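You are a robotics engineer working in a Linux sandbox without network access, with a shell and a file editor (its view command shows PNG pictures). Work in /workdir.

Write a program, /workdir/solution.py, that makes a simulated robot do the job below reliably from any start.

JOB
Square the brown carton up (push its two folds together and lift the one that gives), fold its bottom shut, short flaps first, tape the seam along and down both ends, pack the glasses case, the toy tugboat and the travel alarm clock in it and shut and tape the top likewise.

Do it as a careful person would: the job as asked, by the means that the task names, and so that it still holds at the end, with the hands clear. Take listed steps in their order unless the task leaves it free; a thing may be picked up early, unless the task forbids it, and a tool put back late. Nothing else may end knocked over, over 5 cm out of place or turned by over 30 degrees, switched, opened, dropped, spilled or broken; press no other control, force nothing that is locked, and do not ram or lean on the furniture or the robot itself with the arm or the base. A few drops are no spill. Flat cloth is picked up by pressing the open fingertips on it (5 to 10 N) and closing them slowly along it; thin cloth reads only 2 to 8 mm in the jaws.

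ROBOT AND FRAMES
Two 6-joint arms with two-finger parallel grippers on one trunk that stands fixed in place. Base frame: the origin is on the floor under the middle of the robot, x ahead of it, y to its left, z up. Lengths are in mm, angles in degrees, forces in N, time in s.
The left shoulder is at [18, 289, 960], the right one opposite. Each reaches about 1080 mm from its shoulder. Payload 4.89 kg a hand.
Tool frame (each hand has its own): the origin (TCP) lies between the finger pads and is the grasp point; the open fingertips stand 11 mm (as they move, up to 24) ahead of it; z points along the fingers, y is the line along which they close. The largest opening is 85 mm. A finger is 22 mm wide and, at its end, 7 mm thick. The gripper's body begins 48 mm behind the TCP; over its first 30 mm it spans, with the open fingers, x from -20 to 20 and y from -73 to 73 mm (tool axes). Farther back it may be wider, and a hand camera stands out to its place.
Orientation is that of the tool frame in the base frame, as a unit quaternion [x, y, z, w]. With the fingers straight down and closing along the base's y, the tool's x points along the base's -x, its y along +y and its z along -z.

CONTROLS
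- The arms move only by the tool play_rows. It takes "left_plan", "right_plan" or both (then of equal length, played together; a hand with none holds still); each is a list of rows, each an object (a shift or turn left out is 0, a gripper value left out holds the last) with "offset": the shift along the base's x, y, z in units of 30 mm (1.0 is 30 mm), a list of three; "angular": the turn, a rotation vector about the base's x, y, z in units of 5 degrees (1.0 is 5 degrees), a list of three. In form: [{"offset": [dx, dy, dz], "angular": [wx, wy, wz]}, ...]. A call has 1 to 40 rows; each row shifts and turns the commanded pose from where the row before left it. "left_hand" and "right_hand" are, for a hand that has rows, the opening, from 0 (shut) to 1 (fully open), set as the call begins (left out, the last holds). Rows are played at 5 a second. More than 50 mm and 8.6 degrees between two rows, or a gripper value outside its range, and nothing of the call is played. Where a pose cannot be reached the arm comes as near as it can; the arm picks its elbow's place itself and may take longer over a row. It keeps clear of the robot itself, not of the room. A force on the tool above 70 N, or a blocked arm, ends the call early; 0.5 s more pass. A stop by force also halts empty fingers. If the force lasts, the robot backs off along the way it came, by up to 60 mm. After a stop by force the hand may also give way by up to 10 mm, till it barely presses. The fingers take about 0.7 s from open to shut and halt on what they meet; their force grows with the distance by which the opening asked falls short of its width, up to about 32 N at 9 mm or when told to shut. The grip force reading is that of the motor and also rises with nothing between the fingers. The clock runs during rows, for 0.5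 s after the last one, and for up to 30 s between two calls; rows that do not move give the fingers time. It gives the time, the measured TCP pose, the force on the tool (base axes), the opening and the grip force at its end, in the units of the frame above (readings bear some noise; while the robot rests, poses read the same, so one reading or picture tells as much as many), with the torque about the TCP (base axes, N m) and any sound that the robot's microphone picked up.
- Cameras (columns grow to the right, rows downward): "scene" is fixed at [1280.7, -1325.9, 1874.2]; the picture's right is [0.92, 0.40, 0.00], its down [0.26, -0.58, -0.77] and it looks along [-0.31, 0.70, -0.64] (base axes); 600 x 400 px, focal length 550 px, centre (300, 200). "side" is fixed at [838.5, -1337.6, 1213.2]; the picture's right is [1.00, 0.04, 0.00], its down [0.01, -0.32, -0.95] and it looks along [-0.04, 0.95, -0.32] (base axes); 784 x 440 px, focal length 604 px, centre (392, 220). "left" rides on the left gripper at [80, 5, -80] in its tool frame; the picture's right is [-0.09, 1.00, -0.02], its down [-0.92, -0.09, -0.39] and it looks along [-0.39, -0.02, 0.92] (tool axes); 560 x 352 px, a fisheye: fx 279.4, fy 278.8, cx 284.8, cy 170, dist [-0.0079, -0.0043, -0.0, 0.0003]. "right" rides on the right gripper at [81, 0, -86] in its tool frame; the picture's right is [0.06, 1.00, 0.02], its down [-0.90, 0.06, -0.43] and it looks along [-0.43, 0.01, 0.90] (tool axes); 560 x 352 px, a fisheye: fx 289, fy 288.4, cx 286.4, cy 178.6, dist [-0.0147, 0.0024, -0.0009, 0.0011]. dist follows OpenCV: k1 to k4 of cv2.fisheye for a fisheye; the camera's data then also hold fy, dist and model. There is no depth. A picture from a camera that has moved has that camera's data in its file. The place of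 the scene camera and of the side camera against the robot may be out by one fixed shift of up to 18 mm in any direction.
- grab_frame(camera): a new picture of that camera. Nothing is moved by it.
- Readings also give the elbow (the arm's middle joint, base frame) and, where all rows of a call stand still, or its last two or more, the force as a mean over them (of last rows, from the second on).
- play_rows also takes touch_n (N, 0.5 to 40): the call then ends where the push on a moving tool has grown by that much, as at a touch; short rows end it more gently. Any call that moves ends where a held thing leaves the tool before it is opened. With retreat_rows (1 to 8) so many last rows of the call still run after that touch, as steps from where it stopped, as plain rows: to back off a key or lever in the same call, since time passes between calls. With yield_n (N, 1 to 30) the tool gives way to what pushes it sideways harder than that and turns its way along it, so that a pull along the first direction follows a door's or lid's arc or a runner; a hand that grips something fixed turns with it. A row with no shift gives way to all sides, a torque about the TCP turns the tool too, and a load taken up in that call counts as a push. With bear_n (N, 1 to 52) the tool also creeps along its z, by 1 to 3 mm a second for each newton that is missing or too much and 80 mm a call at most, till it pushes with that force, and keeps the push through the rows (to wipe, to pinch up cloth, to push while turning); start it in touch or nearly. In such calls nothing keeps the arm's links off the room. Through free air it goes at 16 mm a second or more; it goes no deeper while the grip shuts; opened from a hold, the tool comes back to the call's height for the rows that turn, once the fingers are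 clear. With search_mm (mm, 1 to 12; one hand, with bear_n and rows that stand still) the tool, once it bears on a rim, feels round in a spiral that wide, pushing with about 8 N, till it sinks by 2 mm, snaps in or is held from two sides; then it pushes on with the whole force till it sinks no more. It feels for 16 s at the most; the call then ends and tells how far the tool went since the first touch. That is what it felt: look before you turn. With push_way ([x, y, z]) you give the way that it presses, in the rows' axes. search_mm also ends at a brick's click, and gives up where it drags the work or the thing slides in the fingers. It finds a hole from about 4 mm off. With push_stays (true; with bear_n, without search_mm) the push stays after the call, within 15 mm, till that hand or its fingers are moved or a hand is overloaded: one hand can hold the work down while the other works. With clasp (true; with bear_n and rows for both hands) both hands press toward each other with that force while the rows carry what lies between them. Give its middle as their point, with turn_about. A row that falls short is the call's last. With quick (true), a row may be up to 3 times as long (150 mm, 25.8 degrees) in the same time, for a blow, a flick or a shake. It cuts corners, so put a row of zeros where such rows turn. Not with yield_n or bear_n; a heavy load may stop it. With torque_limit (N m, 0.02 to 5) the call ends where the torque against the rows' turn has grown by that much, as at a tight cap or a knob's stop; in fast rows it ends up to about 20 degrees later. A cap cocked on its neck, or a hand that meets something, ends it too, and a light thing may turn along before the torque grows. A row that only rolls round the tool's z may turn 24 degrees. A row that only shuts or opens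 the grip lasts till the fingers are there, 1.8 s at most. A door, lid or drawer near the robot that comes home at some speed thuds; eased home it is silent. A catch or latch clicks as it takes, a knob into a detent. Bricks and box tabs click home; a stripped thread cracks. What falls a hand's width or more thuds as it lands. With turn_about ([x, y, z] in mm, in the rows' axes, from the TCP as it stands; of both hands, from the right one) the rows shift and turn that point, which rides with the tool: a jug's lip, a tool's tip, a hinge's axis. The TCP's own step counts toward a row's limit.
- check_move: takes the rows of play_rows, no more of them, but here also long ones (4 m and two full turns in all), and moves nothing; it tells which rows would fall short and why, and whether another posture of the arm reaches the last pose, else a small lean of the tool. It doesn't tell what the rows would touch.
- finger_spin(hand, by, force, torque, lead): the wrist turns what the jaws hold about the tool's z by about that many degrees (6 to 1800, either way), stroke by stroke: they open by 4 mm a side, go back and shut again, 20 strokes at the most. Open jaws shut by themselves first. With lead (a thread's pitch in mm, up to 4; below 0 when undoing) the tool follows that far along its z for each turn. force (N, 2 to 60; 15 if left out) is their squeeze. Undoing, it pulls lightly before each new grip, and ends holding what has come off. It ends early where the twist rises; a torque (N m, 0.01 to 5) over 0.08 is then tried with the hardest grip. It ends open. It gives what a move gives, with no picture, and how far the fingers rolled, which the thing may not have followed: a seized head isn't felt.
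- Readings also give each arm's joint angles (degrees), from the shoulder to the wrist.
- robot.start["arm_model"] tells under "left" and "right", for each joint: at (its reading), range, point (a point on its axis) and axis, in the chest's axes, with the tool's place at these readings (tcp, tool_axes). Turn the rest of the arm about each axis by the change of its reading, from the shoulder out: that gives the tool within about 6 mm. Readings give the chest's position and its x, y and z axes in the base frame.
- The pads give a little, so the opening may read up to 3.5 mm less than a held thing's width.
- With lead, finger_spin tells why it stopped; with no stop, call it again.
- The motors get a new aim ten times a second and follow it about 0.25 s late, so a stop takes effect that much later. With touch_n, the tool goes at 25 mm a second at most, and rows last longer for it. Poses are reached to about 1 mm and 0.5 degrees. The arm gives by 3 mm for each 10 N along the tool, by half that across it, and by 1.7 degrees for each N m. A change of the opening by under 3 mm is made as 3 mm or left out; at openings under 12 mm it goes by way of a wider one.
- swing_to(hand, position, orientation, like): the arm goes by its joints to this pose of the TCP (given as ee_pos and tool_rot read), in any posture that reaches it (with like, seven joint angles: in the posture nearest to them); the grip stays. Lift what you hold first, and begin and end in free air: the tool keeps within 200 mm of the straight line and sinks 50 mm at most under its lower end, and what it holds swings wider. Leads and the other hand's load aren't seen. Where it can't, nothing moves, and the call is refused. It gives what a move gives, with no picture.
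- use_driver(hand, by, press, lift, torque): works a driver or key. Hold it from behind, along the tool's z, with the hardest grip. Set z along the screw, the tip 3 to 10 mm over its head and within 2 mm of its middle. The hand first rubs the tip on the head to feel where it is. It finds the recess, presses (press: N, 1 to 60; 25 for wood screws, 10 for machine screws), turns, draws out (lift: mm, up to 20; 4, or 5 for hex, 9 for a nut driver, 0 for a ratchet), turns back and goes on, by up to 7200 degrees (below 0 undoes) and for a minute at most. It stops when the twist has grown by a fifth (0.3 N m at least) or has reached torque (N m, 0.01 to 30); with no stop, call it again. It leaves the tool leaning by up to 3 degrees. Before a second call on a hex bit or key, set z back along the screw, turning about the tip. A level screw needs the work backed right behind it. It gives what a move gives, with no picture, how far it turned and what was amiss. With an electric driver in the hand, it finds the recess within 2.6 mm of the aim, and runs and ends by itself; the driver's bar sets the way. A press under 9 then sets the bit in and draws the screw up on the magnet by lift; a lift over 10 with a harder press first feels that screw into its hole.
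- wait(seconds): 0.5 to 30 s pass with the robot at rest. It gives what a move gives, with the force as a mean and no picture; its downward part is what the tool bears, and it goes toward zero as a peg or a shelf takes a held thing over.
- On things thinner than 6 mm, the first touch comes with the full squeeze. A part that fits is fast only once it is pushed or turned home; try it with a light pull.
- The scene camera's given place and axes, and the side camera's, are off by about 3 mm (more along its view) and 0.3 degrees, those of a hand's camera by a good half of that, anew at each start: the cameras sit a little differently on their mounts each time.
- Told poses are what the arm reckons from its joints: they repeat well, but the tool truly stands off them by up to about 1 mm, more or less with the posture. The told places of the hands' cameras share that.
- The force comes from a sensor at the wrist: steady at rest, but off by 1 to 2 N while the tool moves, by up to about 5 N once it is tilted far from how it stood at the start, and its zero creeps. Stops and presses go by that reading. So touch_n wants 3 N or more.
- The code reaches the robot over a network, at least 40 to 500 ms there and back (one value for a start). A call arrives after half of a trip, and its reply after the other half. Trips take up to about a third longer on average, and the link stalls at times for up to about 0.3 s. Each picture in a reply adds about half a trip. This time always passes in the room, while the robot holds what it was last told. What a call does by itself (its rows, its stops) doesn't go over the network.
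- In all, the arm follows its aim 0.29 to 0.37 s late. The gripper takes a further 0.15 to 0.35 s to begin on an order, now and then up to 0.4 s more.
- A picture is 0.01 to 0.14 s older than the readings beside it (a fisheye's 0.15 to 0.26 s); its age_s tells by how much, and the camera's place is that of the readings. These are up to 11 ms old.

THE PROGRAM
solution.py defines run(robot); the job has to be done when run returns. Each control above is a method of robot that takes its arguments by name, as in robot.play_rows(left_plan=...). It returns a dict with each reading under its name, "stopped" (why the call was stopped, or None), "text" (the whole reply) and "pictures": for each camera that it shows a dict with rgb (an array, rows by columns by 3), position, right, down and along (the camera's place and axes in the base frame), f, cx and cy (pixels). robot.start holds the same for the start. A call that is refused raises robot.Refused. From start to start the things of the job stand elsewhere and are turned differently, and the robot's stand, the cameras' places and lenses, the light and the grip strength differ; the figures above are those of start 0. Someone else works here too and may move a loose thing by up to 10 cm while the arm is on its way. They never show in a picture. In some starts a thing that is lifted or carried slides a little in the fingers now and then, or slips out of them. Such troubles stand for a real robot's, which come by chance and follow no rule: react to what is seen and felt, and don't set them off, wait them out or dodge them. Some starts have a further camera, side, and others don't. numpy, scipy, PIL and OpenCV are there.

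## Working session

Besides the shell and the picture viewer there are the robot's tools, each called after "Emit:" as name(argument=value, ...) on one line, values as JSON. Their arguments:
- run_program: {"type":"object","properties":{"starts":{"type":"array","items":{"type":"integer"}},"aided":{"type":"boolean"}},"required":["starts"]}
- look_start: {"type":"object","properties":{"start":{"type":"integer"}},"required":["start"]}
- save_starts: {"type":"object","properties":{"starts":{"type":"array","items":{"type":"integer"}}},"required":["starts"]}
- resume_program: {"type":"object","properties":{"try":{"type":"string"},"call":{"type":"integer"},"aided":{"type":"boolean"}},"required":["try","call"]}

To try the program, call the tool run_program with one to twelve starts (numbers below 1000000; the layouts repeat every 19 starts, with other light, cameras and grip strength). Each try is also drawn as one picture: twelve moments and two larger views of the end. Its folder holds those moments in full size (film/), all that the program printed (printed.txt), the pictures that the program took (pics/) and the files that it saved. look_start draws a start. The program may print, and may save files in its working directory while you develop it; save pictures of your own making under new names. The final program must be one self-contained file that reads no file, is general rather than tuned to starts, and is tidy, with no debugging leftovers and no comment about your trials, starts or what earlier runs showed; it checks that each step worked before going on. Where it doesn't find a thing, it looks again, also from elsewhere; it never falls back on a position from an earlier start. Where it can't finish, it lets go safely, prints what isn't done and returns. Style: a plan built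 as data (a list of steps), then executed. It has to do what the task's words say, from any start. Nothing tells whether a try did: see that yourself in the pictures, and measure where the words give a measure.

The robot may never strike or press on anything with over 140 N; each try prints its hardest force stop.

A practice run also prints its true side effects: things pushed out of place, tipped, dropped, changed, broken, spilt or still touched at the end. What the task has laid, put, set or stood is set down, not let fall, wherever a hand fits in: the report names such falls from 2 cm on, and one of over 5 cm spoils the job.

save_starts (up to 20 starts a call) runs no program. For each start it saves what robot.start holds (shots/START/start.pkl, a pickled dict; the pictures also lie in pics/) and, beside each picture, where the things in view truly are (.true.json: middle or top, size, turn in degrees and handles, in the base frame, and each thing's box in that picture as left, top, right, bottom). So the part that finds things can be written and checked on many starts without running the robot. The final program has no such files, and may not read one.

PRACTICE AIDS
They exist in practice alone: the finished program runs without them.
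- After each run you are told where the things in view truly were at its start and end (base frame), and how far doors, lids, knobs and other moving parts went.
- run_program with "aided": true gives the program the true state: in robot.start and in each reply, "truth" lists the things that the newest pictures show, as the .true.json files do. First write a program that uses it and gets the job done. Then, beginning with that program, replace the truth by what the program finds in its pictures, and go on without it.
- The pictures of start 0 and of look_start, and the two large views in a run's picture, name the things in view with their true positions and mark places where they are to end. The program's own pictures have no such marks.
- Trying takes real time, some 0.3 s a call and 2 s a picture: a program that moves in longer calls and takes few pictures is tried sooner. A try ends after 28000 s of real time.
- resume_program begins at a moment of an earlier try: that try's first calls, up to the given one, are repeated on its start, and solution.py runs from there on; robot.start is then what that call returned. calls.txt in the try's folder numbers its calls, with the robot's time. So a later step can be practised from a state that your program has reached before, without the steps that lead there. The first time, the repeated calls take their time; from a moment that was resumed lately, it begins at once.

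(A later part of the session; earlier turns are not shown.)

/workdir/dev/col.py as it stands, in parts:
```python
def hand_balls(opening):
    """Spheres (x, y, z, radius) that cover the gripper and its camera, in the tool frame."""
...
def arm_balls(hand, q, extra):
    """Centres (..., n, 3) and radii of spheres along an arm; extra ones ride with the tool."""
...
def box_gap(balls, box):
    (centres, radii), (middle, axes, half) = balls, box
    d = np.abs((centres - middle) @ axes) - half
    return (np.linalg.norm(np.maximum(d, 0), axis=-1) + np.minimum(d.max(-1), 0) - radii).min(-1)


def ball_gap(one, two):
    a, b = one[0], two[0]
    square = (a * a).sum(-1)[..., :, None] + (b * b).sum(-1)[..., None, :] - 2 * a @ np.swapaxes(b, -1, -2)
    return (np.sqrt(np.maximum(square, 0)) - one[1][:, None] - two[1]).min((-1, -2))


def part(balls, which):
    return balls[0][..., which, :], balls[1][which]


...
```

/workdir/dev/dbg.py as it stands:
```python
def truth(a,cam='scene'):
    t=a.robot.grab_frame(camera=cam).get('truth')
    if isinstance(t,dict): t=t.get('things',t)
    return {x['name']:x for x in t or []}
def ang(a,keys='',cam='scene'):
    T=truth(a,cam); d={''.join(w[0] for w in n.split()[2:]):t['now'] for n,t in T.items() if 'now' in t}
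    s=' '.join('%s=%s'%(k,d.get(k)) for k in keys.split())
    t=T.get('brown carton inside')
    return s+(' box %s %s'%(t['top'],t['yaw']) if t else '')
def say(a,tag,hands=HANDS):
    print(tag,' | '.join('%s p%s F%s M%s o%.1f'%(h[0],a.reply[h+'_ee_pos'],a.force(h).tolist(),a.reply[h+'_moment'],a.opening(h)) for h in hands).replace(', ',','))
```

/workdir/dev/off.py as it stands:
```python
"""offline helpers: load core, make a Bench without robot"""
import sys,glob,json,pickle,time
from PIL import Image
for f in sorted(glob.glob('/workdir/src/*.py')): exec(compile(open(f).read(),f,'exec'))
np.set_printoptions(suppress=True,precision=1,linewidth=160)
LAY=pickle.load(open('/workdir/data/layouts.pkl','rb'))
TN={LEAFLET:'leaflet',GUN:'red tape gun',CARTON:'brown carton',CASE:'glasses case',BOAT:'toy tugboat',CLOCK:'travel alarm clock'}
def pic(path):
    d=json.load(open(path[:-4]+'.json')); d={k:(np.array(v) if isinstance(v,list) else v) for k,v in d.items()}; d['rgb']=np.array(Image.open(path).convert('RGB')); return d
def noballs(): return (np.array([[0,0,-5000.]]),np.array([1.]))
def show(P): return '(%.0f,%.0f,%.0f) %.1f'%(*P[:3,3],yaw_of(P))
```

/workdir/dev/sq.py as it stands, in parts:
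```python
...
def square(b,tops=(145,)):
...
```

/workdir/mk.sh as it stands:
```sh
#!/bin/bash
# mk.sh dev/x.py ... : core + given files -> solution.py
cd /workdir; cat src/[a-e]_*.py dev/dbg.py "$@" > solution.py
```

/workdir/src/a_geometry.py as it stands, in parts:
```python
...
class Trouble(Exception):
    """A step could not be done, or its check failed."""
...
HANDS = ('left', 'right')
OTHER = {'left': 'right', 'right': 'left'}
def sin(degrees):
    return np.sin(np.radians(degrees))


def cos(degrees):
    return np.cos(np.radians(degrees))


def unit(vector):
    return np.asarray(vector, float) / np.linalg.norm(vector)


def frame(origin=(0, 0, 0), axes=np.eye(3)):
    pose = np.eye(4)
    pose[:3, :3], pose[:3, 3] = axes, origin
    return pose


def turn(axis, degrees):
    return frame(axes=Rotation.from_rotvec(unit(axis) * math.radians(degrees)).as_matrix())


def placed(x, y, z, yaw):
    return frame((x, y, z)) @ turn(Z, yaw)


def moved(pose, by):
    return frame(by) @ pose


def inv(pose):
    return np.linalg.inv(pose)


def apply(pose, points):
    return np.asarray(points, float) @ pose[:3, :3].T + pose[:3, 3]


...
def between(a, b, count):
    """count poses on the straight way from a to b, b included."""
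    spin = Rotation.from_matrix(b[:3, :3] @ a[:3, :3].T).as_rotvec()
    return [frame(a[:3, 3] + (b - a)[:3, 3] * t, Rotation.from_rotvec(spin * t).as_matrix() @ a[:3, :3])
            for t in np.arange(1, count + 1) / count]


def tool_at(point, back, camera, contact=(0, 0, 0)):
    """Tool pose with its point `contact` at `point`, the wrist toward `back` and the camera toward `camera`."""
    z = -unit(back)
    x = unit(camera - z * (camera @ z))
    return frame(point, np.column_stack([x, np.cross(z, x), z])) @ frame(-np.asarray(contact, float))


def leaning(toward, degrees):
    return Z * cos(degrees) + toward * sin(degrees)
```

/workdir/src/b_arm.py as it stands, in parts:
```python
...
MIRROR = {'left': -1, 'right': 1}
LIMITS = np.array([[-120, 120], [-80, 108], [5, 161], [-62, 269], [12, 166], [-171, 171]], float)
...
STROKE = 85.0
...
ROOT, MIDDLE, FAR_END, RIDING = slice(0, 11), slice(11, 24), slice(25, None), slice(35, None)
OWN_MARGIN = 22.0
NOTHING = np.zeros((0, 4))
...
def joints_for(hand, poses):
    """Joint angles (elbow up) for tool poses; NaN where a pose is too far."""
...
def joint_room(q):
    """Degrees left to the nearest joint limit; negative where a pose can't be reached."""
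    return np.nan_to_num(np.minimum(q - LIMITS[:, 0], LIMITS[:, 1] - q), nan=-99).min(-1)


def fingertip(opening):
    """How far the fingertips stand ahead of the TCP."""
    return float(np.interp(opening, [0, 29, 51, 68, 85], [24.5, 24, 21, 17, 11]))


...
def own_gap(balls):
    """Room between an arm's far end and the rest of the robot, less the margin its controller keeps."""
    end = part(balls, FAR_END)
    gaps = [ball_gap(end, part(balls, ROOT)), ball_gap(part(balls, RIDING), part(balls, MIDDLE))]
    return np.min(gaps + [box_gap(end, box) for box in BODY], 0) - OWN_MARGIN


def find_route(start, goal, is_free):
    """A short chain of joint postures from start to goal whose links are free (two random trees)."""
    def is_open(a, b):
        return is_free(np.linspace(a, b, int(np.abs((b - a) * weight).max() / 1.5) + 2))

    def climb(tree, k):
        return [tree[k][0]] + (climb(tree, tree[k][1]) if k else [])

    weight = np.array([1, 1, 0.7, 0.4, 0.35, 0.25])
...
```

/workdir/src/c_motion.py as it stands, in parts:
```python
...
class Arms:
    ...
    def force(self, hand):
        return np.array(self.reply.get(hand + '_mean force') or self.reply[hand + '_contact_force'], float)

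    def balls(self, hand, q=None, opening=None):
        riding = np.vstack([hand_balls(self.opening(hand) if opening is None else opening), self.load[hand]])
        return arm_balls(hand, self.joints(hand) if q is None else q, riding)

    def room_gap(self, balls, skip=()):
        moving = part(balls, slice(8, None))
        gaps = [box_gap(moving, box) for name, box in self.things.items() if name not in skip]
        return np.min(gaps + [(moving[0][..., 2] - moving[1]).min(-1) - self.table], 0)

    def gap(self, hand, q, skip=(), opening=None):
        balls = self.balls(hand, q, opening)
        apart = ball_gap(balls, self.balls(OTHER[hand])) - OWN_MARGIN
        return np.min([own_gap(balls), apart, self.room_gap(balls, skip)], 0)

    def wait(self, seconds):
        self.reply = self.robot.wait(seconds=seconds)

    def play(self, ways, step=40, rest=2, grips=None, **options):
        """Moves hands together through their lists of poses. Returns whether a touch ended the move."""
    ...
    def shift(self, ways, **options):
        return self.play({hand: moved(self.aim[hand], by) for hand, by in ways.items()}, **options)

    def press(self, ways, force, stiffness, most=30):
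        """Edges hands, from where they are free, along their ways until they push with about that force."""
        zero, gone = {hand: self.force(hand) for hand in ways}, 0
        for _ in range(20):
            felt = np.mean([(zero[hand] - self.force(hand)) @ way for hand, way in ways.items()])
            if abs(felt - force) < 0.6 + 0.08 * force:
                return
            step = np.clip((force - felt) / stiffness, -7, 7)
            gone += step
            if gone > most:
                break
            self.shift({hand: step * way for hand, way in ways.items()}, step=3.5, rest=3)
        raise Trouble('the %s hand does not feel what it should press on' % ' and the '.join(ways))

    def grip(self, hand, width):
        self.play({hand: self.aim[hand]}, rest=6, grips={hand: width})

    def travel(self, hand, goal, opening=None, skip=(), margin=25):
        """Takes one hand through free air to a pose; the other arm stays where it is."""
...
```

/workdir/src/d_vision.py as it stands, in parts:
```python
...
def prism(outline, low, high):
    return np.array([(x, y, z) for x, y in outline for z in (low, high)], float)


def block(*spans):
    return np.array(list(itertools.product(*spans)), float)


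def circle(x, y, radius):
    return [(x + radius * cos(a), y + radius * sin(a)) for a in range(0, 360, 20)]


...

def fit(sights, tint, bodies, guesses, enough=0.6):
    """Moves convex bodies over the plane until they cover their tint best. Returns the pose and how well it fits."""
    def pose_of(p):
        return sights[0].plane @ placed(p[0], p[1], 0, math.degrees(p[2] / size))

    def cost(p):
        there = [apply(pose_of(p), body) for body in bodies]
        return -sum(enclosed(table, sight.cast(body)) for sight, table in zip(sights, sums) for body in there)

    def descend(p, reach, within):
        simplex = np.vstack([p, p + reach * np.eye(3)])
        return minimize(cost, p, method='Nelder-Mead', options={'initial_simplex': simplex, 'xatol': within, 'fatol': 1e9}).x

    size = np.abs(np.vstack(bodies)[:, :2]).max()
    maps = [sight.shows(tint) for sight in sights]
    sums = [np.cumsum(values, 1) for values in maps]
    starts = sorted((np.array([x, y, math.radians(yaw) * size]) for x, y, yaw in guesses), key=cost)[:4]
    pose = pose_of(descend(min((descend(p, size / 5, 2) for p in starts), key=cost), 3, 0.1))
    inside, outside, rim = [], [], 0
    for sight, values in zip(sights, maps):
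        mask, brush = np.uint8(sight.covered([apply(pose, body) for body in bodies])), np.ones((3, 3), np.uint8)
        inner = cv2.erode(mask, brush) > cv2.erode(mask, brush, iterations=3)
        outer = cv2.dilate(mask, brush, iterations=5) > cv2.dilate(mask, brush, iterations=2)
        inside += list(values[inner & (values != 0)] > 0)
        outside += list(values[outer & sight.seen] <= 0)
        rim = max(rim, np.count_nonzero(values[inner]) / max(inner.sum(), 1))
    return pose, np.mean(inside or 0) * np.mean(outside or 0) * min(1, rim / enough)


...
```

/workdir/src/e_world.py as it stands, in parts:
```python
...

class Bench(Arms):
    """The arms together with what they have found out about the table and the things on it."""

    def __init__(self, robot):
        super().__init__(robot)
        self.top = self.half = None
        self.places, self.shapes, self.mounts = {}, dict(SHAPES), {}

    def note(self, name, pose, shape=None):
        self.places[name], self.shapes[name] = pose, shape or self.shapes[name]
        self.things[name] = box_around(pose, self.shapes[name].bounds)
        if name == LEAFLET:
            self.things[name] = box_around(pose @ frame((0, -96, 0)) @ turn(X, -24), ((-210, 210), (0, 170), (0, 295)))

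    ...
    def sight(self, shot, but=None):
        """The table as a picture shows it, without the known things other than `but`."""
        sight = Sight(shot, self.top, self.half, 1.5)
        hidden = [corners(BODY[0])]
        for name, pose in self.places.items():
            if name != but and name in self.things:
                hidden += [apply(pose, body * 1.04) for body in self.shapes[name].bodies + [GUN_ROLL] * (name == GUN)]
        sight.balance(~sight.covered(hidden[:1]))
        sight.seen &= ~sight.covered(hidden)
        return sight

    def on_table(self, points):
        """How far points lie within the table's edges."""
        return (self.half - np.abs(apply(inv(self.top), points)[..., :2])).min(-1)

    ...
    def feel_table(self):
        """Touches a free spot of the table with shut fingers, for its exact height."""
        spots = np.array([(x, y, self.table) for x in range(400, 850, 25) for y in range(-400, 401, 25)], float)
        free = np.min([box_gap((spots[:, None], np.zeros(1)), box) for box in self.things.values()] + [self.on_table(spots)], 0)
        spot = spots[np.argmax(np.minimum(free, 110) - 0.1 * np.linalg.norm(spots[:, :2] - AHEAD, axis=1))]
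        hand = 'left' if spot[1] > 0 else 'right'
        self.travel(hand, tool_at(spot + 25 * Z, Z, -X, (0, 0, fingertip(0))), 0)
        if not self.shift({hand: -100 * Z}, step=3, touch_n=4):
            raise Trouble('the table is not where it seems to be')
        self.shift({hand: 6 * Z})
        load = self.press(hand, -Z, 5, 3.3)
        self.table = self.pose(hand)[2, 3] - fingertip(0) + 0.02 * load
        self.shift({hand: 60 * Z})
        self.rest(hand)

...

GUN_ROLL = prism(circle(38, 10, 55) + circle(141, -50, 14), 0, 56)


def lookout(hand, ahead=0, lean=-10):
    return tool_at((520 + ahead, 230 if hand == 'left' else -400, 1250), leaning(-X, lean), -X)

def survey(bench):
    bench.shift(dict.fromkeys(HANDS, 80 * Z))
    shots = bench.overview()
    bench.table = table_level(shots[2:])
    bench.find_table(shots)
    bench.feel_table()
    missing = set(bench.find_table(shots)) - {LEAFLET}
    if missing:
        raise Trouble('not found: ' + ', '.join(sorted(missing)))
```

```bash
cd /workdir && git init -q 2>/dev/null; cat > .gitignore <<'EOF'
runs
shots
pics
data
tmp
start0
EOF
git add -A >/dev/null 2>&1; git -c user.name=a -c user.email=a@b commit -qm ctx3 2>&1 | tail -1
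python3 - <<'EOF'
p='/workdir/src/d_vision.py'; s=open(p).read()
s=s.replace("def fit(sights, tint, bodies, guesses, enough=0.6):","def fit(sights, tint, bodies, guesses):")
s=s.replace("* min(1, rim / enough)","* math.sqrt(rim)")
open(p,'w').write(s)
EOF
cat > src/e_things.py <<'EOF'


# ---------------------------------------------------------------- the things, each in a frame that lies on the table

Shape = collections.namedtuple('Shape', 'tint bodies bounds balls', defaults=[NOTHING])
CARTON, GUN, CASE, BOAT, CLOCK, LEAFLET = 'carton', 'tape gun', 'glasses case', 'toy tugboat', 'alarm clock', 'leaflet'
GOODS = (CASE, BOAT, CLOCK)
HALF_LENGTH, HALF_WIDTH, HALF_HEIGHT, FLAP = 113.75, 78.5, 50.0, 74.0
ROLLER = np.array([141.5, -50.5, 29])


def card(*bodies):
    points = np.vstack(bodies)
    return Shape('brown', [points], np.column_stack([points.min(0), points.max(0)]))


def lying(near, far):
    return card(block((-HALF_LENGTH, HALF_LENGTH), (-near, far), (0, 2 * HALF_WIDTH)))


def standing(middle, flaps):
    """The carton with its middle at that height and its upper long flaps folded by that angle."""
    ends, rim, gap = (-HALF_LENGTH, HALF_LENGTH), middle + HALF_HEIGHT, HALF_WIDTH - FLAP * sin(flaps)
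    return card(block(ends, (-HALF_WIDTH, HALF_WIDTH), (0, rim)), block(ends, (-gap, gap), [rim + FLAP * cos(flaps)]))


SHAPES = {
    LEAFLET: Shape('light', [np.array([(x, y, z) for x in (-210, 210) for y, z in ((-96, 0), (40, 265))], float)],
                   ((-210, 210), (-96, 96), (0, 265))),
    GUN: Shape('red', [block((-153, -26), (-26, -6), (13, 46)), prism(circle(38, 10, 37), 54, 55)],
               ((-154, 154), (-63, 63), (0, 58)),
               np.array([(38, 10, 29, 58), (135, -40, 29, 31), (90, -20, 29, 33), (-50, -16, 29, 22), (-132, -16, 29, 22)], float)),
    CARTON: card(block((-185, 185), (-123, 123), (2, 9))),
    CASE: Shape('blue', [prism([(x * a, y * b) for a, b in ((70, 18), (62, 26)) for x in (-1, 1) for y in (-1, 1)], 4, 28)],
                ((-70, 70), (-26, 26), (0, 32)), np.array([(x, 0, 16, 31) for x in (-44, 0, 44)], float)),
    BOAT: Shape('red', [prism([(x, side * y) for x, y in ((-46, 14), (-36, 21), (15, 21), (46, 0)) for side in (-1, 1)], 6, 22)],
                ((-46, 46), (-21, 21), (0, 44)), np.array([(x, 0, 20, 29) for x in (-20, 20)], float)),
    CLOCK: Shape('yellow', [block((-14, 14), (-27, 27), (3, 49))],
                 ((-15, 15), (-28, 28), (0, 54)), np.array([(0, 0, 27, 34)], float))}
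TAPE_ROLL = prism(circle(38, 10, 55) + circle(141, -50, 14), 0, 56)


def box_around(pose, bounds):
    return pose @ frame(np.mean(bounds, 1)), np.ptp(bounds, axis=1) / 2


def grip_width(name):
    return 22 if name == GUN else 2 * SHAPES[name].bounds[1][1]
EOF
cat > src/f_moves.py <<'EOF'


# ---------------------------------------------------------------- manoeuvres: lists of moves in a thing's frame

Move = collections.namedtuple('Move', 'kind ways options')


def move(kind, *moments, **options):
    """A move through moments, each of which gives poses by hand. `kind` names the method of Bench that makes it."""
    return Move(kind, {hand: [moment[hand] for moment in moments] for hand in (moments[0] if moments else ())}, options)


def within(place, moves):
    return [each._replace(ways={hand: [place @ pose for pose in way] for hand, way in each.ways.items()}) for each in moves]


def grip_on(name, along, lean, camera):
    """A grip across a thing's y axis; the hand leans toward the thing's +x, and the camera is on that (+1) side or not."""
    point = {GUN: (along, -16, 32), CLOCK: (along, 0, 38)}.get(name, (along, 0, 31))
    return tool_at(point, leaning(X, lean), camera * X)


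def load_of(name, grip):
    balls = SHAPES[name].balls
    return np.column_stack([apply(inv(grip), balls[:, :3]), balls[:, 3]])


def picking(name, hand, grip):
    return [move('fly', {hand: moved(grip, 75 * Z)}, opening=grip_width(name) + 22),
            move('verify', name=name, hands=[hand]),
            move('glide', {hand: grip}, step=12),
            move('take', hand=hand, width=grip_width(name), load=load_of(name, grip)),
            move('glide', {hand: moved(grip, 75 * Z)})]


def putting(name, hand, grip):
    return [move('hold', hand=hand, width=grip_width(name), load=load_of(name, grip)),
            move('fly', {hand: moved(grip, 75 * Z)}),
            move('feel', {hand: moved(grip, 8 * Z)}, {hand: grip}, force=4, stiffness=1.5),
            move('release', hand=hand, opening=grip_width(name) + 22),
            move('glide', {hand: moved(grip, 75 * Z)})]


def dragging(name, hand, touch, opening, force, places):
    """Fingertips press on a thing's top and take it along over the table, through poses given in its own frame."""
    return [move('fly', {hand: moved(touch @ frame(-30 * Z), 35 * Z)}, opening=opening),
            move('verify', name=name, hands=[hand]),
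            move('feel', {hand: moved(touch, 5 * Z)}, {hand: moved(touch, -force / 2.5 * Z)}, force=force, stiffness=3),
            move('glide', *[{hand: place @ moved(touch, -force / 2.5 * Z)} for place in places], step=8),
            move('glide', {hand: places[-1] @ moved(touch, 60 * Z)})]


def squaring(lifter):
    """Pushes the flat carton's folds together, raises the one at +x and bends the walls well past square."""
    def hold(push, lean=0):
        return tool_at((push - 185, 0, 1 + 22 * sin(lean)), leaning(-X, lean), -X, (-11, 0, 21))

    def lift(angle, push=0):
        lean, up = np.interp(angle, [40, 90], [0, -15]), np.interp(angle, [10, 50], [7.7, 20])
        radius, up = (150 - up, 0) if angle > 90 - lean else (150, up)
        point = (35 + radius * cos(angle) + 3.5 * sin(angle) - push, 0,
                 3.5 + radius * sin(angle) - 3.5 * cos(angle) * min(1, angle / 40))
        return tool_at(point, leaning(X, lean), X, (-11, 0, 21 - up))

    def both(angle, push, z=0):
        return {holder: moved(hold(push, np.interp(angle, [20, 80], [0, 35])), z * Z),
                lifter: moved(lift(angle, push * (angle <= 20)), z * Z)}

    holder = OTHER[lifter]
    rise = [(3, 8), (4, 8), (6, 8), (8, 7.2), (10, 5.6), (13, 4), (16, 2.8), (20, 1.6)] + [(a, 2) for a in range(25, 111, 5)]
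    return [move('fly', both(2, -14, 60), opening=51),
            move('verify', name=CARTON, hands=HANDS),
            move('glide', both(2, -14), step=10),
            move('feel', both(2, 2), both(2, 8), force=40, stiffness=6.6),
            move('glide', *[both(*each) for each in rise]),
            move('glide', {holder: moved(hold(-30, 35), 3 * Z)}, {holder: moved(hold(-150, 35), 120 * Z)}),
            move('glide', *[{lifter: lift(angle)} for angle in range(115, 146, 5)]),
            move('dwell', seconds=4),
            move('glide', *[{lifter: lift(angle)} for angle in range(135, 64, -10)], {lifter: moved(lift(65), (45, 0, 60))})]


def turning(before, after, degrees, lean, bias, goal=np.eye(4)):
    """Clasps the carton by its ends and rolls it over; its middle is at the heights `before` and `after`."""
    def clasp(place, height, share, out):
        middle = place @ frame(height * Z) @ turn(X, bias + (share - 0.5) * degrees)
        return {hand: middle @ tool_at(side * (HALF_LENGTH + out) * X, leaning(side * X, lean), Z, (11, 0, 21))
                for hand, side in MIRROR.items()}

    start, aloft = np.eye(4), 168
    return [move('fly', clasp(start, before + 60, 0, 65), opening=51),
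            move('verify', name=CARTON, hands=HANDS),
            move('glide', clasp(start, before, 0, 45)),
            move('feel', clasp(start, before, 0, 1), clasp(start, before, 0, -4), force=12, stiffness=3.5, step=7),
            move('glide', clasp(start, aloft, 0, -4),
                 *[clasp(place, aloft, (k + 1) / 15, -4) for k, place in enumerate(between(start, goal, 15))]),
            move('glide', clasp(goal, after + 1, 1, -4), step=10),
            move('glide', clasp(goal, after + 1, 1, 20), step=5),
            move('glide', clasp(goal, after + 60, 1, 65))]


def folding_short(middle):
    """Bends both short flaps far in, so that they stay nearly shut."""
    def on_flaps(angle, off=0, up=0):
        poses = {}
        for hand, side in MIRROR.items():
            out = side * X
            point = out * 112 + Z * (middle + 44 + up) + leaning(-out, angle) * 55 + leaning(out, 90 - angle) * (2 + off)
            poses[hand] = tool_at(point, leaning(out, 20), out, (np.interp(angle, [40, 100], [-11, 11]), 0, 24.5))
        return poses

    return [move('fly', on_flaps(0, 25, 60), opening=0),
            move('verify', name=CARTON, hands=HANDS),
            move('glide', on_flaps(0, 25), *[on_flaps(angle) for angle in np.linspace(0, 124, 14)], step=12),
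            move('dwell', seconds=5, bearing=HANDS),
            move('glide', on_flaps(100), on_flaps(80), on_flaps(60), on_flaps(30, 0, 90))]


def folding_long(middle, first, side):
    """One hand keeps the short flaps down while the first folds a long flap by its edge; then it folds the other one."""
    def on_edge(out, angle, up=0):
        point = out * 76.75 + Z * (middle + 48 + 1.75 * sin(angle) + up) + leaning(-out, angle) * np.interp(angle, [15, 35], [72, 76])
        return tool_at(point, leaning(out, 15), out, (np.interp(angle, [20, 75], [0, -5]), 0, 21))

    def fold(hand, out):
        return [move('fly', {hand: on_edge(out, 0, 40)}, opening=51),
                move('glide', {hand: on_edge(out, 0, 10)}),
                move('glide', *[{hand: on_edge(out, angle)} for angle in range(0, 76, 5)], step=4),
                move('dwell', seconds=5, bearing=[hand]),
                move('glide', *[{hand: on_edge(out, angle, up)} for angle, up in ((60, 3), (45, 3), (30, 3), (20, 70))])]

    second, out = OTHER[first], side * Y
    weight = tool_at(Z * (middle + 45.75) - 50 * out, leaning(-out, 8.5), -out, (0, 0, 11))
    return [move('fly', {second: moved(weight, 115 * Z)}, opening=STROKE),
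            move('glide', {second: weight}, step=12),
            *fold(first, out),
            move('glide', {first: moved(on_edge(out, 0, 130), 60 * out)}),
            move('glide', {second: moved(weight, 115 * Z)}),
            *fold(second, -out)]


def taping(middle, grip, reverse):
    """The left hand keeps the flaps down while the gun rolls up one end, along the seam and down the other end."""
    def gun(x, z, pitch):
        nose = X * cos(pitch) - Z * sin(pitch)
        return {'right': frame((x, 0, z), np.column_stack([nose, np.cross(Y, nose), Y])) @ frame(-ROLLER) @ grip}

    def astride(z):
        return {'left': tool_at((70, 0, z), leaning(X, 24), X, (11, 0, 11))}

    def beside(z):
        return {'left': tool_at((20, -58, z), leaning(-Y, 24), -Y, (11, 0, 11))}

    return within(placed(0, 0, middle + HALF_HEIGHT, 180 * reverse), [
        move('hold', hand='right', width=grip_width(GUN), load=load_of(GUN, grip)),
        move('fly', astride(95), opening=STROKE),
        move('verify', name=CARTON, hands=['left']),
        move('feel', astride(40), astride(0), astride(-2), force=16, stiffness=3),
        move('fly', gun(-185, -30, 70)),
        move('glide', gun(-140, -58, 70)),
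        move('feel', gun(-126, -58, 70), gun(-115, -58, 70), force=6, stiffness=0.7),
        move('glide', gun(-117, -30, 75), gun(-120, -4, 85), gun(-126, 4, 88), gun(-122, 12, 90), gun(-114, 15, 95),
             gun(-104, 16, 100), step=5),
        move('feel', gun(-104, 13, 100), gun(-104, 9, 100), force=7, stiffness=2.3),
        move('glide', gun(-25, 9, 100), step=7),
        move('hear', sound='rip'),
        move('glide', astride(50)),
        move('fly', beside(50)),
        move('feel', beside(4), beside(-3), force=14, stiffness=3),
        move('glide', gun(104, 9, 125), step=7),
        move('glide', gun(116, 14, 130), gun(126, 10, 135), gun(131, 1, 140), gun(131, -9, 143), step=5),
        move('feel', gun(128, -9, 143), gun(120, -9, 143), force=6, stiffness=1.2),
        move('glide', gun(120, -58, 143), step=5),
        move('glide', gun(120, -58, 124), step=5),
        move('hear', sound='snap'),
        move('glide', gun(150, -50, 124), gun(175, 10, 120)),
        move('glide', beside(60))])


def packing(name, hand, grip, end, side):
    """Lowers a thing to its place on the carton's floor; the hand is tilted so that it fits between the flaps."""
    x, y, tilt = {CASE: (-15, -26, 18), BOAT: (-15, 26, -18), CLOCK: (84, 0, 0)}[name]
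    facing = 180 * (grip[0, 2] * end < 0)
    level = turn(Z, facing) @ grip
    height = 8 + grip[2, 3] * cos(tilt) + grip_width(name) / 2 * abs(sin(tilt))
    pose = frame((end * x, side * y, height)) @ turn(X, -side * tilt) @ frame(axes=level[:3, :3])
    return [move('hold', hand=hand, width=grip_width(name), load=load_of(name, grip)),
            move('fly', {hand: moved(pose, 205 * Z)}),
            move('verify', name=CARTON, hands=[hand]),
            move('feel', {hand: moved(pose, 10 * Z)}, {hand: pose}, force=4, stiffness=1.5, step=15),
            move('release', hand=hand, opening=grip_width(name) + 8),
            move('glide', {hand: pose @ frame(-25 * Z)}, {hand: moved(pose, 205 * Z)}, step=12)]
EOF
git rm -q --cached src/e_world.py; mv src/e_world.py src/g_bench.py; sed -i 's/src\/\[a-e\]_\*.py/src\/[a-h]_*.py/' mk.sh
```

```text
bash: line 113: git: command not foundbash: git: command not found
```

```bash
cd /workdir && rm -f .gitignore && python3 - <<'EOF'
p='/workdir/src/c_motion.py'; s=open(p).read()
a=s.index("    def press("); b=s.index("    def grip(")
s=s[:a]+'''    def press(self, ways, force, stiffness, zero):
        """Edges hands along their ways until they push with about that force more than `zero`."""
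        gone = step = 0
        for _ in range(24):
            missing = force - np.mean([(zero[hand] - self.force(hand)) @ way for hand, way in ways.items()])
            if abs(missing) < 0.4 + 0.08 * force:
                return
            stiffness *= 1.6 if missing * step < 0 else 1
            step = np.clip(missing / stiffness, -7, 7)
            gone += step
            if abs(gone) > 32:
                break
            self.shift({hand: step * way for hand, way in ways.items()}, step=3.5, rest=3)
        raise Trouble('the %s hand does not feel what it should press on' % ' and the '.join(ways))

'''+s[b:]
s=s.replace('''    def balls(self, hand''','''    def forces(self):
        return {hand: self.force(hand) for hand in HANDS}

    def balls(self, hand''')
open(p,'w').write(s)

p='/workdir/src/f_moves.py'; s=open(p).read()
s=s.replace("facing = 180 * (grip[0, 2] * end < 0)\n    level = turn(Z, facing) @ grip","level = turn(Z, 180 * (grip[0, 0] * end > 0)) @ grip")
s=s.replace("move('feel', {hand: moved(grip, 8 * Z)}, {hand: grip}, force=4, stiffness=1.5),","move('land', {hand: grip}),")
s=s.replace("move('feel', {hand: moved(pose, 10 * Z)}, {hand: pose}, force=4, stiffness=1.5, step=15),","move('land', {hand: pose}),")
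s=s.replace("method of Bench","method of Worker")
open(p,'w').write(s)

p='/workdir/src/g_bench.py'; s=open(p).read()
a=s.index("class Bench"); s="\n\n# ---------------------------------------------------------------- finding the things\n\n"+s[a:]
s=s.replace("GUN_ROLL = prism(circle(38, 10, 55) + circle(141, -50, 14), 0, 56)\n\n\n","").replace('GUN_ROLL','TAPE_ROLL')
s=s.replace("""        self.shift({hand: 6 * Z})
        load = self.press(hand, -Z, 5, 3.3)
        self.table = self.pose(hand)[2, 3] - fingertip(0) + 0.02 * load
""","""        self.shift({hand: 6 * Z}, rest=3)
        self.press({hand: -Z}, 5, 3.3, self.forces())
        self.table = self.pose(hand)[2, 3] - fingertip(0)
""")
a=s.index("def survey"); s=s[:a].rstrip()+"\n"
open(p,'w').write(s)
EOF
cat > src/h_worker.py <<'EOF'


# ---------------------------------------------------------------- judging and making manoeuvres

AMPLE = 25.0


def postures(places, moves):
    """Runs through a manoeuvre in many frames at once; yields hand, joints, riding spheres and whether it flew there."""
    opening, load = dict.fromkeys(HANDS, STROKE), dict.fromkeys(HANDS, NOTHING)
    for kind, ways, options in moves:
        for hand in [options['hand']] if 'hand' in options else ways:
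            opening[hand] = options.get('opening', options.get('width', opening[hand]))
            load[hand] = NOTHING if kind == 'release' else options.get('load', load[hand])
        for moment in list(zip(*ways.values()))[::-3][::-1]:
            yield kind == 'fly', {hand: (joints_for(hand, places @ pose), np.vstack([hand_balls(opening[hand]), load[hand]]))
                                  for hand, pose in zip(ways, moment)}


def reach_room(places, moves):
    """For each frame, the degrees left to the joints' limits all through a manoeuvre."""
    room, last = np.full(len(places), AMPLE), {}
    for flown, moment in postures(places, moves):
        for hand, (q, _) in moment.items():
            jump = 0 if flown else np.nan_to_num(np.abs(q - last[hand]).max(-1))
            room, last[hand] = np.min([room, joint_room(q), 100 - jump + 0 * room], 0), q
    return room


class Worker(Bench):
    """Makes manoeuvres. Each kind of move is a method that takes the hands' ways in the base frame."""

    def __init__(self, robot):
        super().__init__(robot)
        self.offset, self.zero = {}, self.forces()

    def room(self, places, moves, skip, body=None):
        """For each frame, the least room (mm or degrees) that the arms have in a manoeuvre around `body`."""
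        room = reach_room(places, moves)
        kept, balls = room > 0, {}
        for _, moment in postures(places[kept], moves) if kept.any() else ():
            balls.update({hand: arm_balls(hand, *posture) for hand, posture in moment.items()})
            gaps = [room[kept]] + ([ball_gap(*balls.values()) - OWN_MARGIN] if len(balls) == 2 else [])
            for hand in moment:
                centres, radii = part(balls[hand], LINKS)
                gaps += [own_gap(balls[hand]), (centres[..., 2] - radii).min(-1) - self.table]
                gaps += [box_gap(part(balls[hand], MOVING), box) for name, box in self.things.items() if name not in skip]
                if body:
                    local = (centres - places[kept, None, :3, 3]) @ places[kept, :3, :3]
                    gaps.append(box_gap((local, radii), box_around(np.eye(4), body.bounds)))
            room[kept] = np.min(gaps, 0)
        return room

    def best(self, place, manoeuvres, skip, body=None):
        """The room that the roomiest of some manoeuvres has in one frame, and that manoeuvre."""
        return max(((self.room(place[None], moves, skip, body)[0], moves) for moves in manoeuvres), key=lambda each: each[0])

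    def perform(self, place, moves):
        self.sounds, self.offset = [], dict.fromkeys(HANDS, 0 * Z)
        for kind, ways, options in within(place, moves):
            if kind == 'fly':
                self.offset.update(dict.fromkeys(ways, 0 * Z))
            getattr(self, kind)({hand: [moved(pose, self.offset[hand]) for pose in way] for hand, way in ways.items()}, **options)

    def fly(self, ways, opening=None):
        for hand, (pose,) in ways.items():
            self.travel(hand, pose, opening)
        self.wait(0.5)
        self.zero.update({hand: self.force(hand) for hand in ways})

    def glide(self, ways, step=20):
        self.play(ways, step, rest=3)

    def feel(self, ways, force, stiffness, step=10):
        """Goes toward the last pose as far as it takes to push with that force; later poses are shifted alike."""
        zero = self.forces()
        self.glide({hand: way[:-1] for hand, way in ways.items()}, step)
        self.press({hand: unit((way[-1] - way[-2])[:3, 3]) for hand, way in ways.items()}, force, stiffness, zero)
        for hand, way in ways.items():
            self.offset[hand] = self.offset[hand] + (self.aim[hand] - way[-1])[:3, 3]

    def land(self, ways):
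        (hand, (pose,)), = ways.items()
        if self.play({hand: moved(pose, 15 * Z)}, 5, rest=3, touch_n=12):
            raise Trouble('something is in the way of the %s hand' % hand)
        if not self.play({hand: moved(pose, -15 * Z)}, 1.2, touch_n=4):
            raise Trouble('the %s hand finds nothing to set its load on' % hand)

    def dwell(self, _, seconds, bearing=()):
        self.wait(seconds)
        for hand in bearing:
            if np.linalg.norm(self.force(hand) - self.zero[hand]) < 1:
                raise Trouble('the %s hand has missed its flap' % hand)

    def hear(self, _, sound):
        if sound not in ' '.join(self.sounds):
            raise Trouble('the tape was not heard to ' + sound)

    def take(self, _, hand, width, load):
        self.grip(hand, 0)
        self.hold(_, hand, width, load)

    def hold(self, _, hand, width, load):
        if abs(self.opening(hand) - width) > 8:
            raise Trouble('the %s hand does not hold what it should' % hand)
        self.load[hand] = load

    def release(self, _, hand, opening):
        self.load[hand] = NOTHING
        self.grip(hand, opening)

    def verify(self, _, name, hands):
        pass
EOF
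cat > /tmp/t.py <<'EOF'
exec(open('/workdir/dev/off.py').read())
def bench(n):
    w=Worker.__new__(Worker); L=LAY[n]; w.top,w.half=L['table']; w.table=w.top[2,3]
    w.things={}; w.places={}; w.shapes=dict(SHAPES)
    for k,t in TN.items():
        P=L[t]
        if k==CARTON: P=P@frame(75*X)
        if k==CLOCK: P=P@turn(Z,90)
        w.note(k,P)
    side=np.sign(apply(inv(w.top),w.places[LEAFLET][:3,3])[1])
    w.things['wall']=(w.top@frame((0,side*(w.half[1]+200),0)),np.array([2500,200,2000]))
    return w
EOF
sed 1d /tmp/t.py >> dev/off.py
cat > /tmp/t.py <<'EOF'
exec(open('/workdir/dev/off.py').read())
w=bench(int(sys.argv[1]))
P=np.array([placed(x,y,w.table,a) for x in range(400,901,40) for y in range(-320,321,40) for a in range(-150,16,15)])
pts=block((-114,114),(-124,124),[0]); ok=np.array([w.on_table(apply(p,pts)).min()>10 for p in P]); P=P[ok]; print(len(P))
skip=(CARTON,)+GOODS
G=[grip_on(GUN,-65,-a,1) for a in (35,45,55)]
up=standing(124,0); lo=standing(50,0)
def turns(a,b,d): return [turning(a,b,d,lean,bias) for lean in (45,55) for bias in (0,-15,15)]
S={'sq':([squaring('right')],None),'t1':(turns(77,124,-90),up),'t2-':(turns(124,77,-90),up),'t3-':(turns(77,50,-90),lo),'t2+':(turns(124,77,90),up),'t3+':(turns(77,50,90),lo)}
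for m in (124,50):
    S['short%d'%m]=([folding_short(m)],standing(m,0)); S['long%d'%m]=([folding_long(m,h,s) for h in HANDS for s in (1,-1)],standing(m,0))
    S['tape%d'%m]=([taping(m,g,1) for g in G],standing(m,90))
for n,lean in ((CASE,-10),(BOAT,-10),(CLOCK,25)): S[n]=([packing(n,'left',grip_on(n,0,lean,1),e,s) for e in (1,-1) for s in (1,-1)],None)
R={}
for k,(ms,body) in S.items():
    t=time.time(); r=np.array([w.room(P,m,skip,body) for m in ms]); R[k]=r.max(0); print(k,'%.1fs'%(time.time()-t),'n>0',(r>0).sum(1),'max',r.max(1),show(P[R[k].argmax()]))
tot=np.min([v for k,v in R.items() if k not in('sq','t2+','t3+')],0)
for i in np.argsort(-tot)[:6]: print(show(P[i]),{k:int(v[i]) for k,v in R.items()})
EOF
python3 /tmp/t.py 0
```

```text
1051Traceback (most recent call last):
  File "/tmp/t.py", line 16, in <module>
    t=time.time(); r=np.array([w.room(P,m,skip,body) for m in ms]); R[k]=r.max(0); print(k,'%.1fs'%(time.time()-t),'n>0',(r>0).sum(1),'max',r.max(1),show(P[R[k].argmax()]))
                               ~~~~~~^^^^^^^^^^^^^^^
  File "/workdir/src/h_worker.py", line 45, in room
    centres, radii = part(balls[hand], LINKS)
                                       ^^^^^
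NameError: name 'LINKS' is not defined. Did you mean: 'LINK'?
```

```bash
cd /workdir && python3 - <<'EOF'
p='/workdir/src/b_arm.py'; s=open(p).read()
s=s.replace("OWN_MARGIN =","MOVING, LINKS = slice(8, None), slice(8, 35)\nOWN_MARGIN =")
open(p,'w').write(s)
p='/workdir/src/c_motion.py'; s=open(p).read()
s=s.replace("part(balls, slice(8, None))","part(balls, MOVING)")
open(p,'w').write(s)
EOF
python3 /tmp/t.py 0
```

```text
1051
sq 0.3s n>0 [282] max [25.] (520,40,717) -120.0
t1 0.6s n>0 [ 91  59 126 110  81  45] max [25.  25.  21.9 16.5 18.9  8.2] (600,0,717) -90.0
t2- 0.6s n>0 [100  60 144 118  85 151] max [25.  25.  25.  16.5 18.9 14.2] (600,0,717) -90.0
t3- 0.6s n>0 [ 92  60 143 115  86  46] max [25.  25.  21.9 16.2 18.9  8.2] (600,0,717) -90.0
t2+ 0.6s n>0 [ 93  60 130 113  82  56] max [25.  25.  22.8 16.5 18.9  9.2] (600,0,717) -90.0
t3+ 0.6s n>0 [ 92  59   0 112  85   0] max [25.  25.  -1.7 16.5 18.9 -0.2] (600,0,717) -90.0
short124 0.2s n>0 [378] max [25.] (480,40,717) -135.0
long124 0.9s n>0 [0 0 0 0] max [-1.1 -0.2 -0.4 -0.1] (680,160,717) -90.0
tape124 0.4s n>0 [0 0 0] max [ -0.   -1.6 -20.9] (680,-40,717) -15.0
short50 0.2s n>0 [446] max [25.] (480,40,717) -135.0
long50 1.2s n>0 [0 0 0 0] max [-0.3 -0.2 -0.5 -0.1] (680,160,717) -90.0
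tape50 0.4s n>0 [0 0 0] max [ -2.4  -2.1 -20.9] (680,80,717) -75.0
glasses case 0.2s n>0 [636 706 623 687] max [25. 25. 25. 25.] (480,40,717) -135.0
toy tugboat 0.2s n>0 [723 640 708 629] max [25. 25. 25. 25.] (480,40,717) -135.0
alarm clock 0.2s n>0 [731 731 617 617] max [25. 25. 25. 25.] (480,40,717) -135.0
(560,0,717) -45.0 {'sq': -8, 't1': -11, 't2-': -6, 't3-': -11, 't2+': -9, 't3+': -12, 'short124': 25, 'long124': -28, 'tape124': -20, 'short50': 25, 'long50': -28, 'tape50': -20, 'glasses case': 25, 'toy tugboat': 25, 'alarm clock': 25}
(520,40,717) -45.0 {'sq': -99, 't1': -2, 't2-': -3, 't3-': -2, 't2+': -6, 't3+': -3, 'short124': 25, 'long124': -28, 'tape124': -21, 'short50': 23, 'long50': -28, 'tape50': -20, 'glasses case': 25, 'toy tugboat': 25, 'alarm clock': 25}
(560,-40,717) -45.0 {'sq': -9, 't1': -6, 't2-': -6, 't3-': -6, 't2+': -6, 't3+': -6, 'short124': 25, 'long124': -28, 'tape124': -20, 'short50': 25, 'long50': -28, 'tape50': -20, 'glasses case': 25, 'toy tugboat': 25, 'alarm clock': 25}
(560,40,717) -45.0 {'sq': -42, 't1': -5, 't2-': -40, 't3-': -5, 't2+': -2, 't3+': -6, 'short124': 25, 'long124': -28, 'tape124': -20, 'short50': 25, 'long50': -28, 'tape50': -20, 'glasses case': 25, 'toy tugboat': 25, 'alarm clock': 25}
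(560,80,717) -75.0 {'sq': 22, 't1': 9, 't2-': 10, 't3-': 9, 't2+': 9, 't3+': 9, 'short124': 25, 'long124': -28, 'tape124': -46, 'short50': 25, 'long50': -28, 'tape50': -27, 'glasses case': 25, 'toy tugboat': 25, 'alarm clock': 25}
(560,40,717) -90.0 {'sq': 25, 't1': 22, 't2-': 22, 't3-': 22, 't2+': 22, 't3+': 22, 'short124': 25, 'long124': -29, 'tape124': -47, 'short50': 25, 'long50': -28, 'tape50': -20, 'glasses case': 25, 'toy tugboat': 25, 'alarm clock': 25}
```

```bash
cd /workdir && cat >> dev/off.py <<'EOF'
def explain(w,place,moves,skip,body=None,lim=15):
    balls={}
    for i,(fl,moment) in enumerate(postures(place[None],moves)):
        balls.update({h:arm_balls(h,*p) for h,p in moment.items()}); g={}
        if len(balls)==2:
            (a,ra),(b,rb)=balls['left'],balls['right']; d=np.linalg.norm(a[0][:,None]-b[0][None],axis=-1)-ra[:,None]-rb
            g['apart%s'%(tuple(int(x) for x in np.unravel_index(np.nan_to_num(d).argmin(),d.shape)),)]=d.min()-OWN_MARGIN
        for h in moment:
            q=moment[h][0][0]; jr=np.nan_to_num(np.minimum(q-LIMITS[:,0],LIMITS[:,1]-q),nan=-99); g[h[0]+'.q%d'%(jr.argmin()+1)]=jr.min()
            c,r=part(balls[h],LINKS); g[h[0]+'.own']=own_gap(balls[h])[0]; g[h[0]+'.table']=(c[0,:,2]-r).min()-w.table
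            for n,b in w.things.items():
                if n not in skip: g[h[0]+'.'+n]=box_gap(part(balls[h],MOVING),b)[0]
            if body: g[h[0]+'.body']=box_gap((c,r),box_around(place,body.bounds))[0]
        s=' '.join('%s=%.0f'%kv for kv in g.items() if kv[1]<lim)
        if s: print('  ',i,'F' if fl else '',s)
EOF
cat >> /tmp/t.py <<'EOF'
p=placed(600,-40,w.table,-45)
print('long'); explain(w,p,folding_long(124,'right',-1),skip)
print('tape'); explain(w,p,taping(124,G[1],1),skip)
print('turn'); explain(w,p,turning(77,124,-90,45,0),skip)
print('sq'); explain(w,p,squaring('right'),skip)
EOF
python3 /tmp/t.py 0 | sed -n '/^long$/,$p'
```

```text
long
   7  apart(34, 38)=4
   8  apart(38, 38)=-11
   9  apart(38, 38)=-29
   10  apart(38, 38)=-9
tape
   10 F apart(46, 51)=-21
   11  apart(42, 52)=-11
   12  apart(41, 52)=-1
   13  apart(45, 52)=7
   14  apart(9, 32)=-0
   15  apart(9, 32)=9
   16  apart(45, 51)=15
   17  apart(45, 51)=-12
   18  apart(15, 31)=10
turn
   1  l.own=-20
   2  l.own=12
   5  l.q6=14
   6  l.q6=8
   7  l.q6=5
   8  l.q6=2 r.q2=-99
   9  l.q6=2 r.q2=-99
   10  l.q6=6 r.q2=-99
   11  r.q2=-99
sq
   12  l.q3=-5 l.own=-45
```

```bash
cd /workdir && python3 - <<'EOF'
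p='/workdir/src/b_arm.py'; s=open(p).read()
s=s.replace('''def find_route(''','''def mutual_gap(one, two):
    """Room between the two arms; their links keep a margin that their hands need not."""
    return ball_gap(*[(centres, radii + OWN_MARGIN / 2 * (np.arange(len(radii)) < LINKS.stop)) for centres, radii in (one, two)])


def find_route(''')
open(p,'w').write(s)
p='/workdir/src/c_motion.py'; s=open(p).read()
s=s.replace("""        apart = ball_gap(balls, self.balls(OTHER[hand])) - OWN_MARGIN
        return np.min([own_gap(balls), apart, self""","""        return np.min([own_gap(balls), mutual_gap(balls, self.balls(OTHER[hand])), self""")
open(p,'w').write(s)
p='/workdir/src/h_worker.py'; s=open(p).read()
s=s.replace("ball_gap(*balls.values()) - OWN_MARGIN","mutual_gap(*balls.values())")
open(p,'w').write(s)
p='/workdir/src/f_moves.py'; s=open(p).read()
s=s.replace("tool_at(point, leaning(out, 15), out,","tool_at(point, leaning(out, np.interp(angle, [30, 75], [15, 26])), out,")
open(p,'w').write(s)
p='/workdir/dev/off.py'; s=open(p).read()
s=s.replace("-ra[:,None]-rb\n","-ra[:,None]-rb; d[:35]-=11; d[:,:35]-=11\n").replace("d.min()-OWN_MARGIN","d.min()")
open(p,'w').write(s)
EOF
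sed -i 's/p=placed(600,-40,w.table,-45)/p=P[tot.argmax()]/' /tmp/t.py; python3 /tmp/t.py 0 | sed -n '/^short124/,$p' | cut -c1-210
```

```text
short124 0.2s n>0 [378] max [25.] (480,40,717) -135.0
long124 0.8s n>0 [231 130  73 269] max [11.8 11.8 11.8 11.8] (480,40,717) -135.0
tape124 0.4s n>0 [70 41 20] max [1.1 1.1 1.1] (520,40,717) -30.0
short50 0.2s n>0 [446] max [25.] (480,40,717) -135.0
long50 1.1s n>0 [298 154 109 316] max [11.8 11.8 11.8 11.8] (520,40,717) -45.0
tape50 0.4s n>0 [83 53 27] max [1.1 1.1 1.1] (640,40,717) -15.0
glasses case 0.2s n>0 [636 706 623 687] max [25. 25. 25. 25.] (480,40,717) -135.0
toy tugboat 0.2s n>0 [723 640 708 629] max [25. 25. 25. 25.] (480,40,717) -135.0
alarm clock 0.2s n>0 [731 731 617 617] max [25. 25. 25. 25.] (480,40,717) -135.0
(560,-40,717) -45.0 {'sq': -9, 't1': -6, 't2-': -6, 't3-': -6, 't2+': -6, 't3+': -6, 'short124': 25, 'long124': 11, 'tape124': 1, 'short50': 25, 'long50': 11, 'tape50': 1, 'glasses case': 25, 'toy tugboat': 25,
(560,0,717) -45.0 {'sq': -8, 't1': -11, 't2-': -6, 't3-': -11, 't2+': -9, 't3+': -12, 'short124': 25, 'long124': 11, 'tape124': 1, 'short50': 25, 'long50': 11, 'tape50': 1, 'glasses case': 25, 'toy tugboat': 25
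(520,40,717) -45.0 {'sq': -99, 't1': -2, 't2-': -3, 't3-': -2, 't2+': -6, 't3+': -3, 'short124': 25, 'long124': 11, 'tape124': -21, 'short50': 23, 'long50': 11, 'tape50': -15, 'glasses case': 25, 'toy tugboat':
(560,40,717) -45.0 {'sq': -42, 't1': -5, 't2-': -40, 't3-': -5, 't2+': -2, 't3+': -6, 'short124': 25, 'long124': 11, 'tape124': -19, 'short50': 25, 'long50': 11, 'tape50': -9, 'glasses case': 25, 'toy tugboat':
(560,80,717) -75.0 {'sq': 22, 't1': 9, 't2-': 10, 't3-': 9, 't2+': 9, 't3+': 9, 'short124': 25, 'long124': 11, 'tape124': -46, 'short50': 25, 'long50': 11, 'tape50': -27, 'glasses case': 25, 'toy tugboat': 25, 
(560,40,717) -90.0 {'sq': 25, 't1': 22, 't2-': 22, 't3-': 22, 't2+': 22, 't3+': 22, 'short124': 25, 'long124': 9, 'tape124': -47, 'short50': 25, 'long50': 11, 'tape50': -1, 'glasses case': 25, 'toy tugboat': 25
long
   9  apart(38, 38)=12
tape
   10 F apart(46, 51)=1
   11  apart(42, 52)=11
   14  apart(9, 31)=3
   15  apart(9, 31)=11
   16  r.own=14
   17  apart(45, 51)=10
turn
   1  l.own=-41
   2  l.own=-22
   5  l.q6=12
   6  l.q6=7
   7  l.q6=4
   8  l.q6=1
   9  l.q6=1
   10  l.q6=6
   11  l.q3=12 r.q2=-99
sq
   9  l.q3=14
   10  l.q3=14
   11  l.q3=14
   12  l.q3=-10 l.own=-71
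```

```bash
cd /workdir && cat > /tmp/u.py <<'EOF'
exec(open('/workdir/dev/off.py').read())
w=bench(0); w.things={}
def turn1(hand,before,after,degrees,lean,bias):
    side=MIRROR[hand]; cam=1 if lean>42 else -1
    def c(h,share,out): return {hand:frame(h*Z)@turn(X,bias+(share-.5)*degrees)@tool_at(side*(HALF_LENGTH+out)*X,leaning(side*X,lean),cam*Z,(11*cam,0,21))}
    return [move('fly',c(before+30,0,40),opening=51),move('glide',c(before,0,35)),move('glide',c(168,0,-4),*[c(168,(k+1)/15,-4) for k in range(15)]),move('glide',c(after,1,15)),move('glide',c(after+30,1,35))]
xs=range(480,801,40); ys=range(-200,161,40)
for yaw in (-30,-45,-60):
    P=np.array([placed(x,y,w.table,yaw) for x in xs for y in ys]); tot=[]
    for hand in HANDS:
        V=[(l,b) for l in (28,36,45,55,65) for b in (-30,-15,0,15,30)]
        r=np.array([np.minimum(w.room(P,turn1(hand,77,124,-90,*v),()),w.room(P,turn1(hand,77,50,-90,*v),())) for v in V]); tot.append(r)
    both=np.minimum(tot[0].max(0),tot[1].max(0))
    print('yaw',yaw,'x rows',list(xs)[::4],'y cols',list(ys)[::4]); print(np.int32(np.maximum(both,0)).reshape(len(xs),-1))
    for hand,r in zip(HANDS,tot):
        sc=np.clip(np.minimum(r,both),0,25).sum(1); print(hand,[(V[i],int(sc[i])) for i in np.argsort(-sc)[:5]],int(np.maximum(both,0).sum()))
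EOF
python3 /tmp/u.py
```

```text
yaw -30 x rows [480, 640, 800] y cols [-200, -40, 120]
[[14 14 14 10  6  4  6  4  2  0]
 [25 24 21 17 12 10  8  8  3  5]
 [24 25 22 17 11  8  4  1  0  0]
 [18 15  9  0  0  0  0  0  0  0]
 [ 0  0  0  0  0  0  0  0  0  0]
 [ 0  0  0  0  0  0  0  0  0  0]
 [ 0  0  0  0  0  0  0  0  0  0]
 [ 0  0  0  0  0  0  0  0  0  0]
 [ 0  0  0  0  0  0  0  0  0  0]]
left [((28, -15), 348), ((28, 0), 306), ((36, 0), 249), ((36, -15), 228), ((28, 15), 185)] 375
right [((45, 30), 321), ((55, 30), 308), ((45, 15), 243), ((65, 30), 228), ((55, 15), 194)] 375
yaw -45 x rows [480, 640, 800] y cols [-200, -40, 120]
[[25 25 21 17 16 13  9  3  0  0]
 [25 25 25 23 20 17 12  7  2  0]
 [25 25 24 21 18 15 13  8  5  0]
 [25 24 21 18 15 15  9  6  3  0]
 [12 12 11  8  2  4  6  0  0  0]
 [ 0  0  0  1  2  0  0  0  0  0]
 [ 0  0  0  0  0  0  0  0  0  0]
 [ 0  0  0  0  0  0  0  0  0  0]
 [ 0  0  0  0  0  0  0  0  0  0]]
left [((28, 0), 646), ((28, -15), 480), ((36, -15), 410), ((28, -30), 216), ((36, 0), 166)] 649
right [((65, 30), 537), ((65, 15), 488), ((55, 15), 468), ((65, 0), 414), ((45, 15), 414)] 649
yaw -60 x rows [480, 640, 800] y cols [-200, -40, 120]
[[17 16 18 16 11  7  2  0  0  0]
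 [15 17 19 20 16 12  8  5  2  0]
 [25 25 22 22 20 17 13 11  8  7]
 [25 25 25 25 24 22 19 16 15 13]
 [20 19 19 17 19 21 23 18 12  5]
 [15 15 16 16 10  5  2  0  0  0]
 [ 2  4  6  2  4  0  1  0  0  0]
 [ 3  4  0  0  0  0  0  0  0  0]
 [ 0  0  0  0  0  0  0  0  0  0]]
left [((28, -15), 779), ((28, 0), 740), ((28, -30), 710), ((36, -15), 625), ((36, 0), 482)] 885
right [((28, 15), 615), ((65, 0), 605), ((55, 0), 584), ((45, 0), 563), ((65, -15), 555)] 885
```

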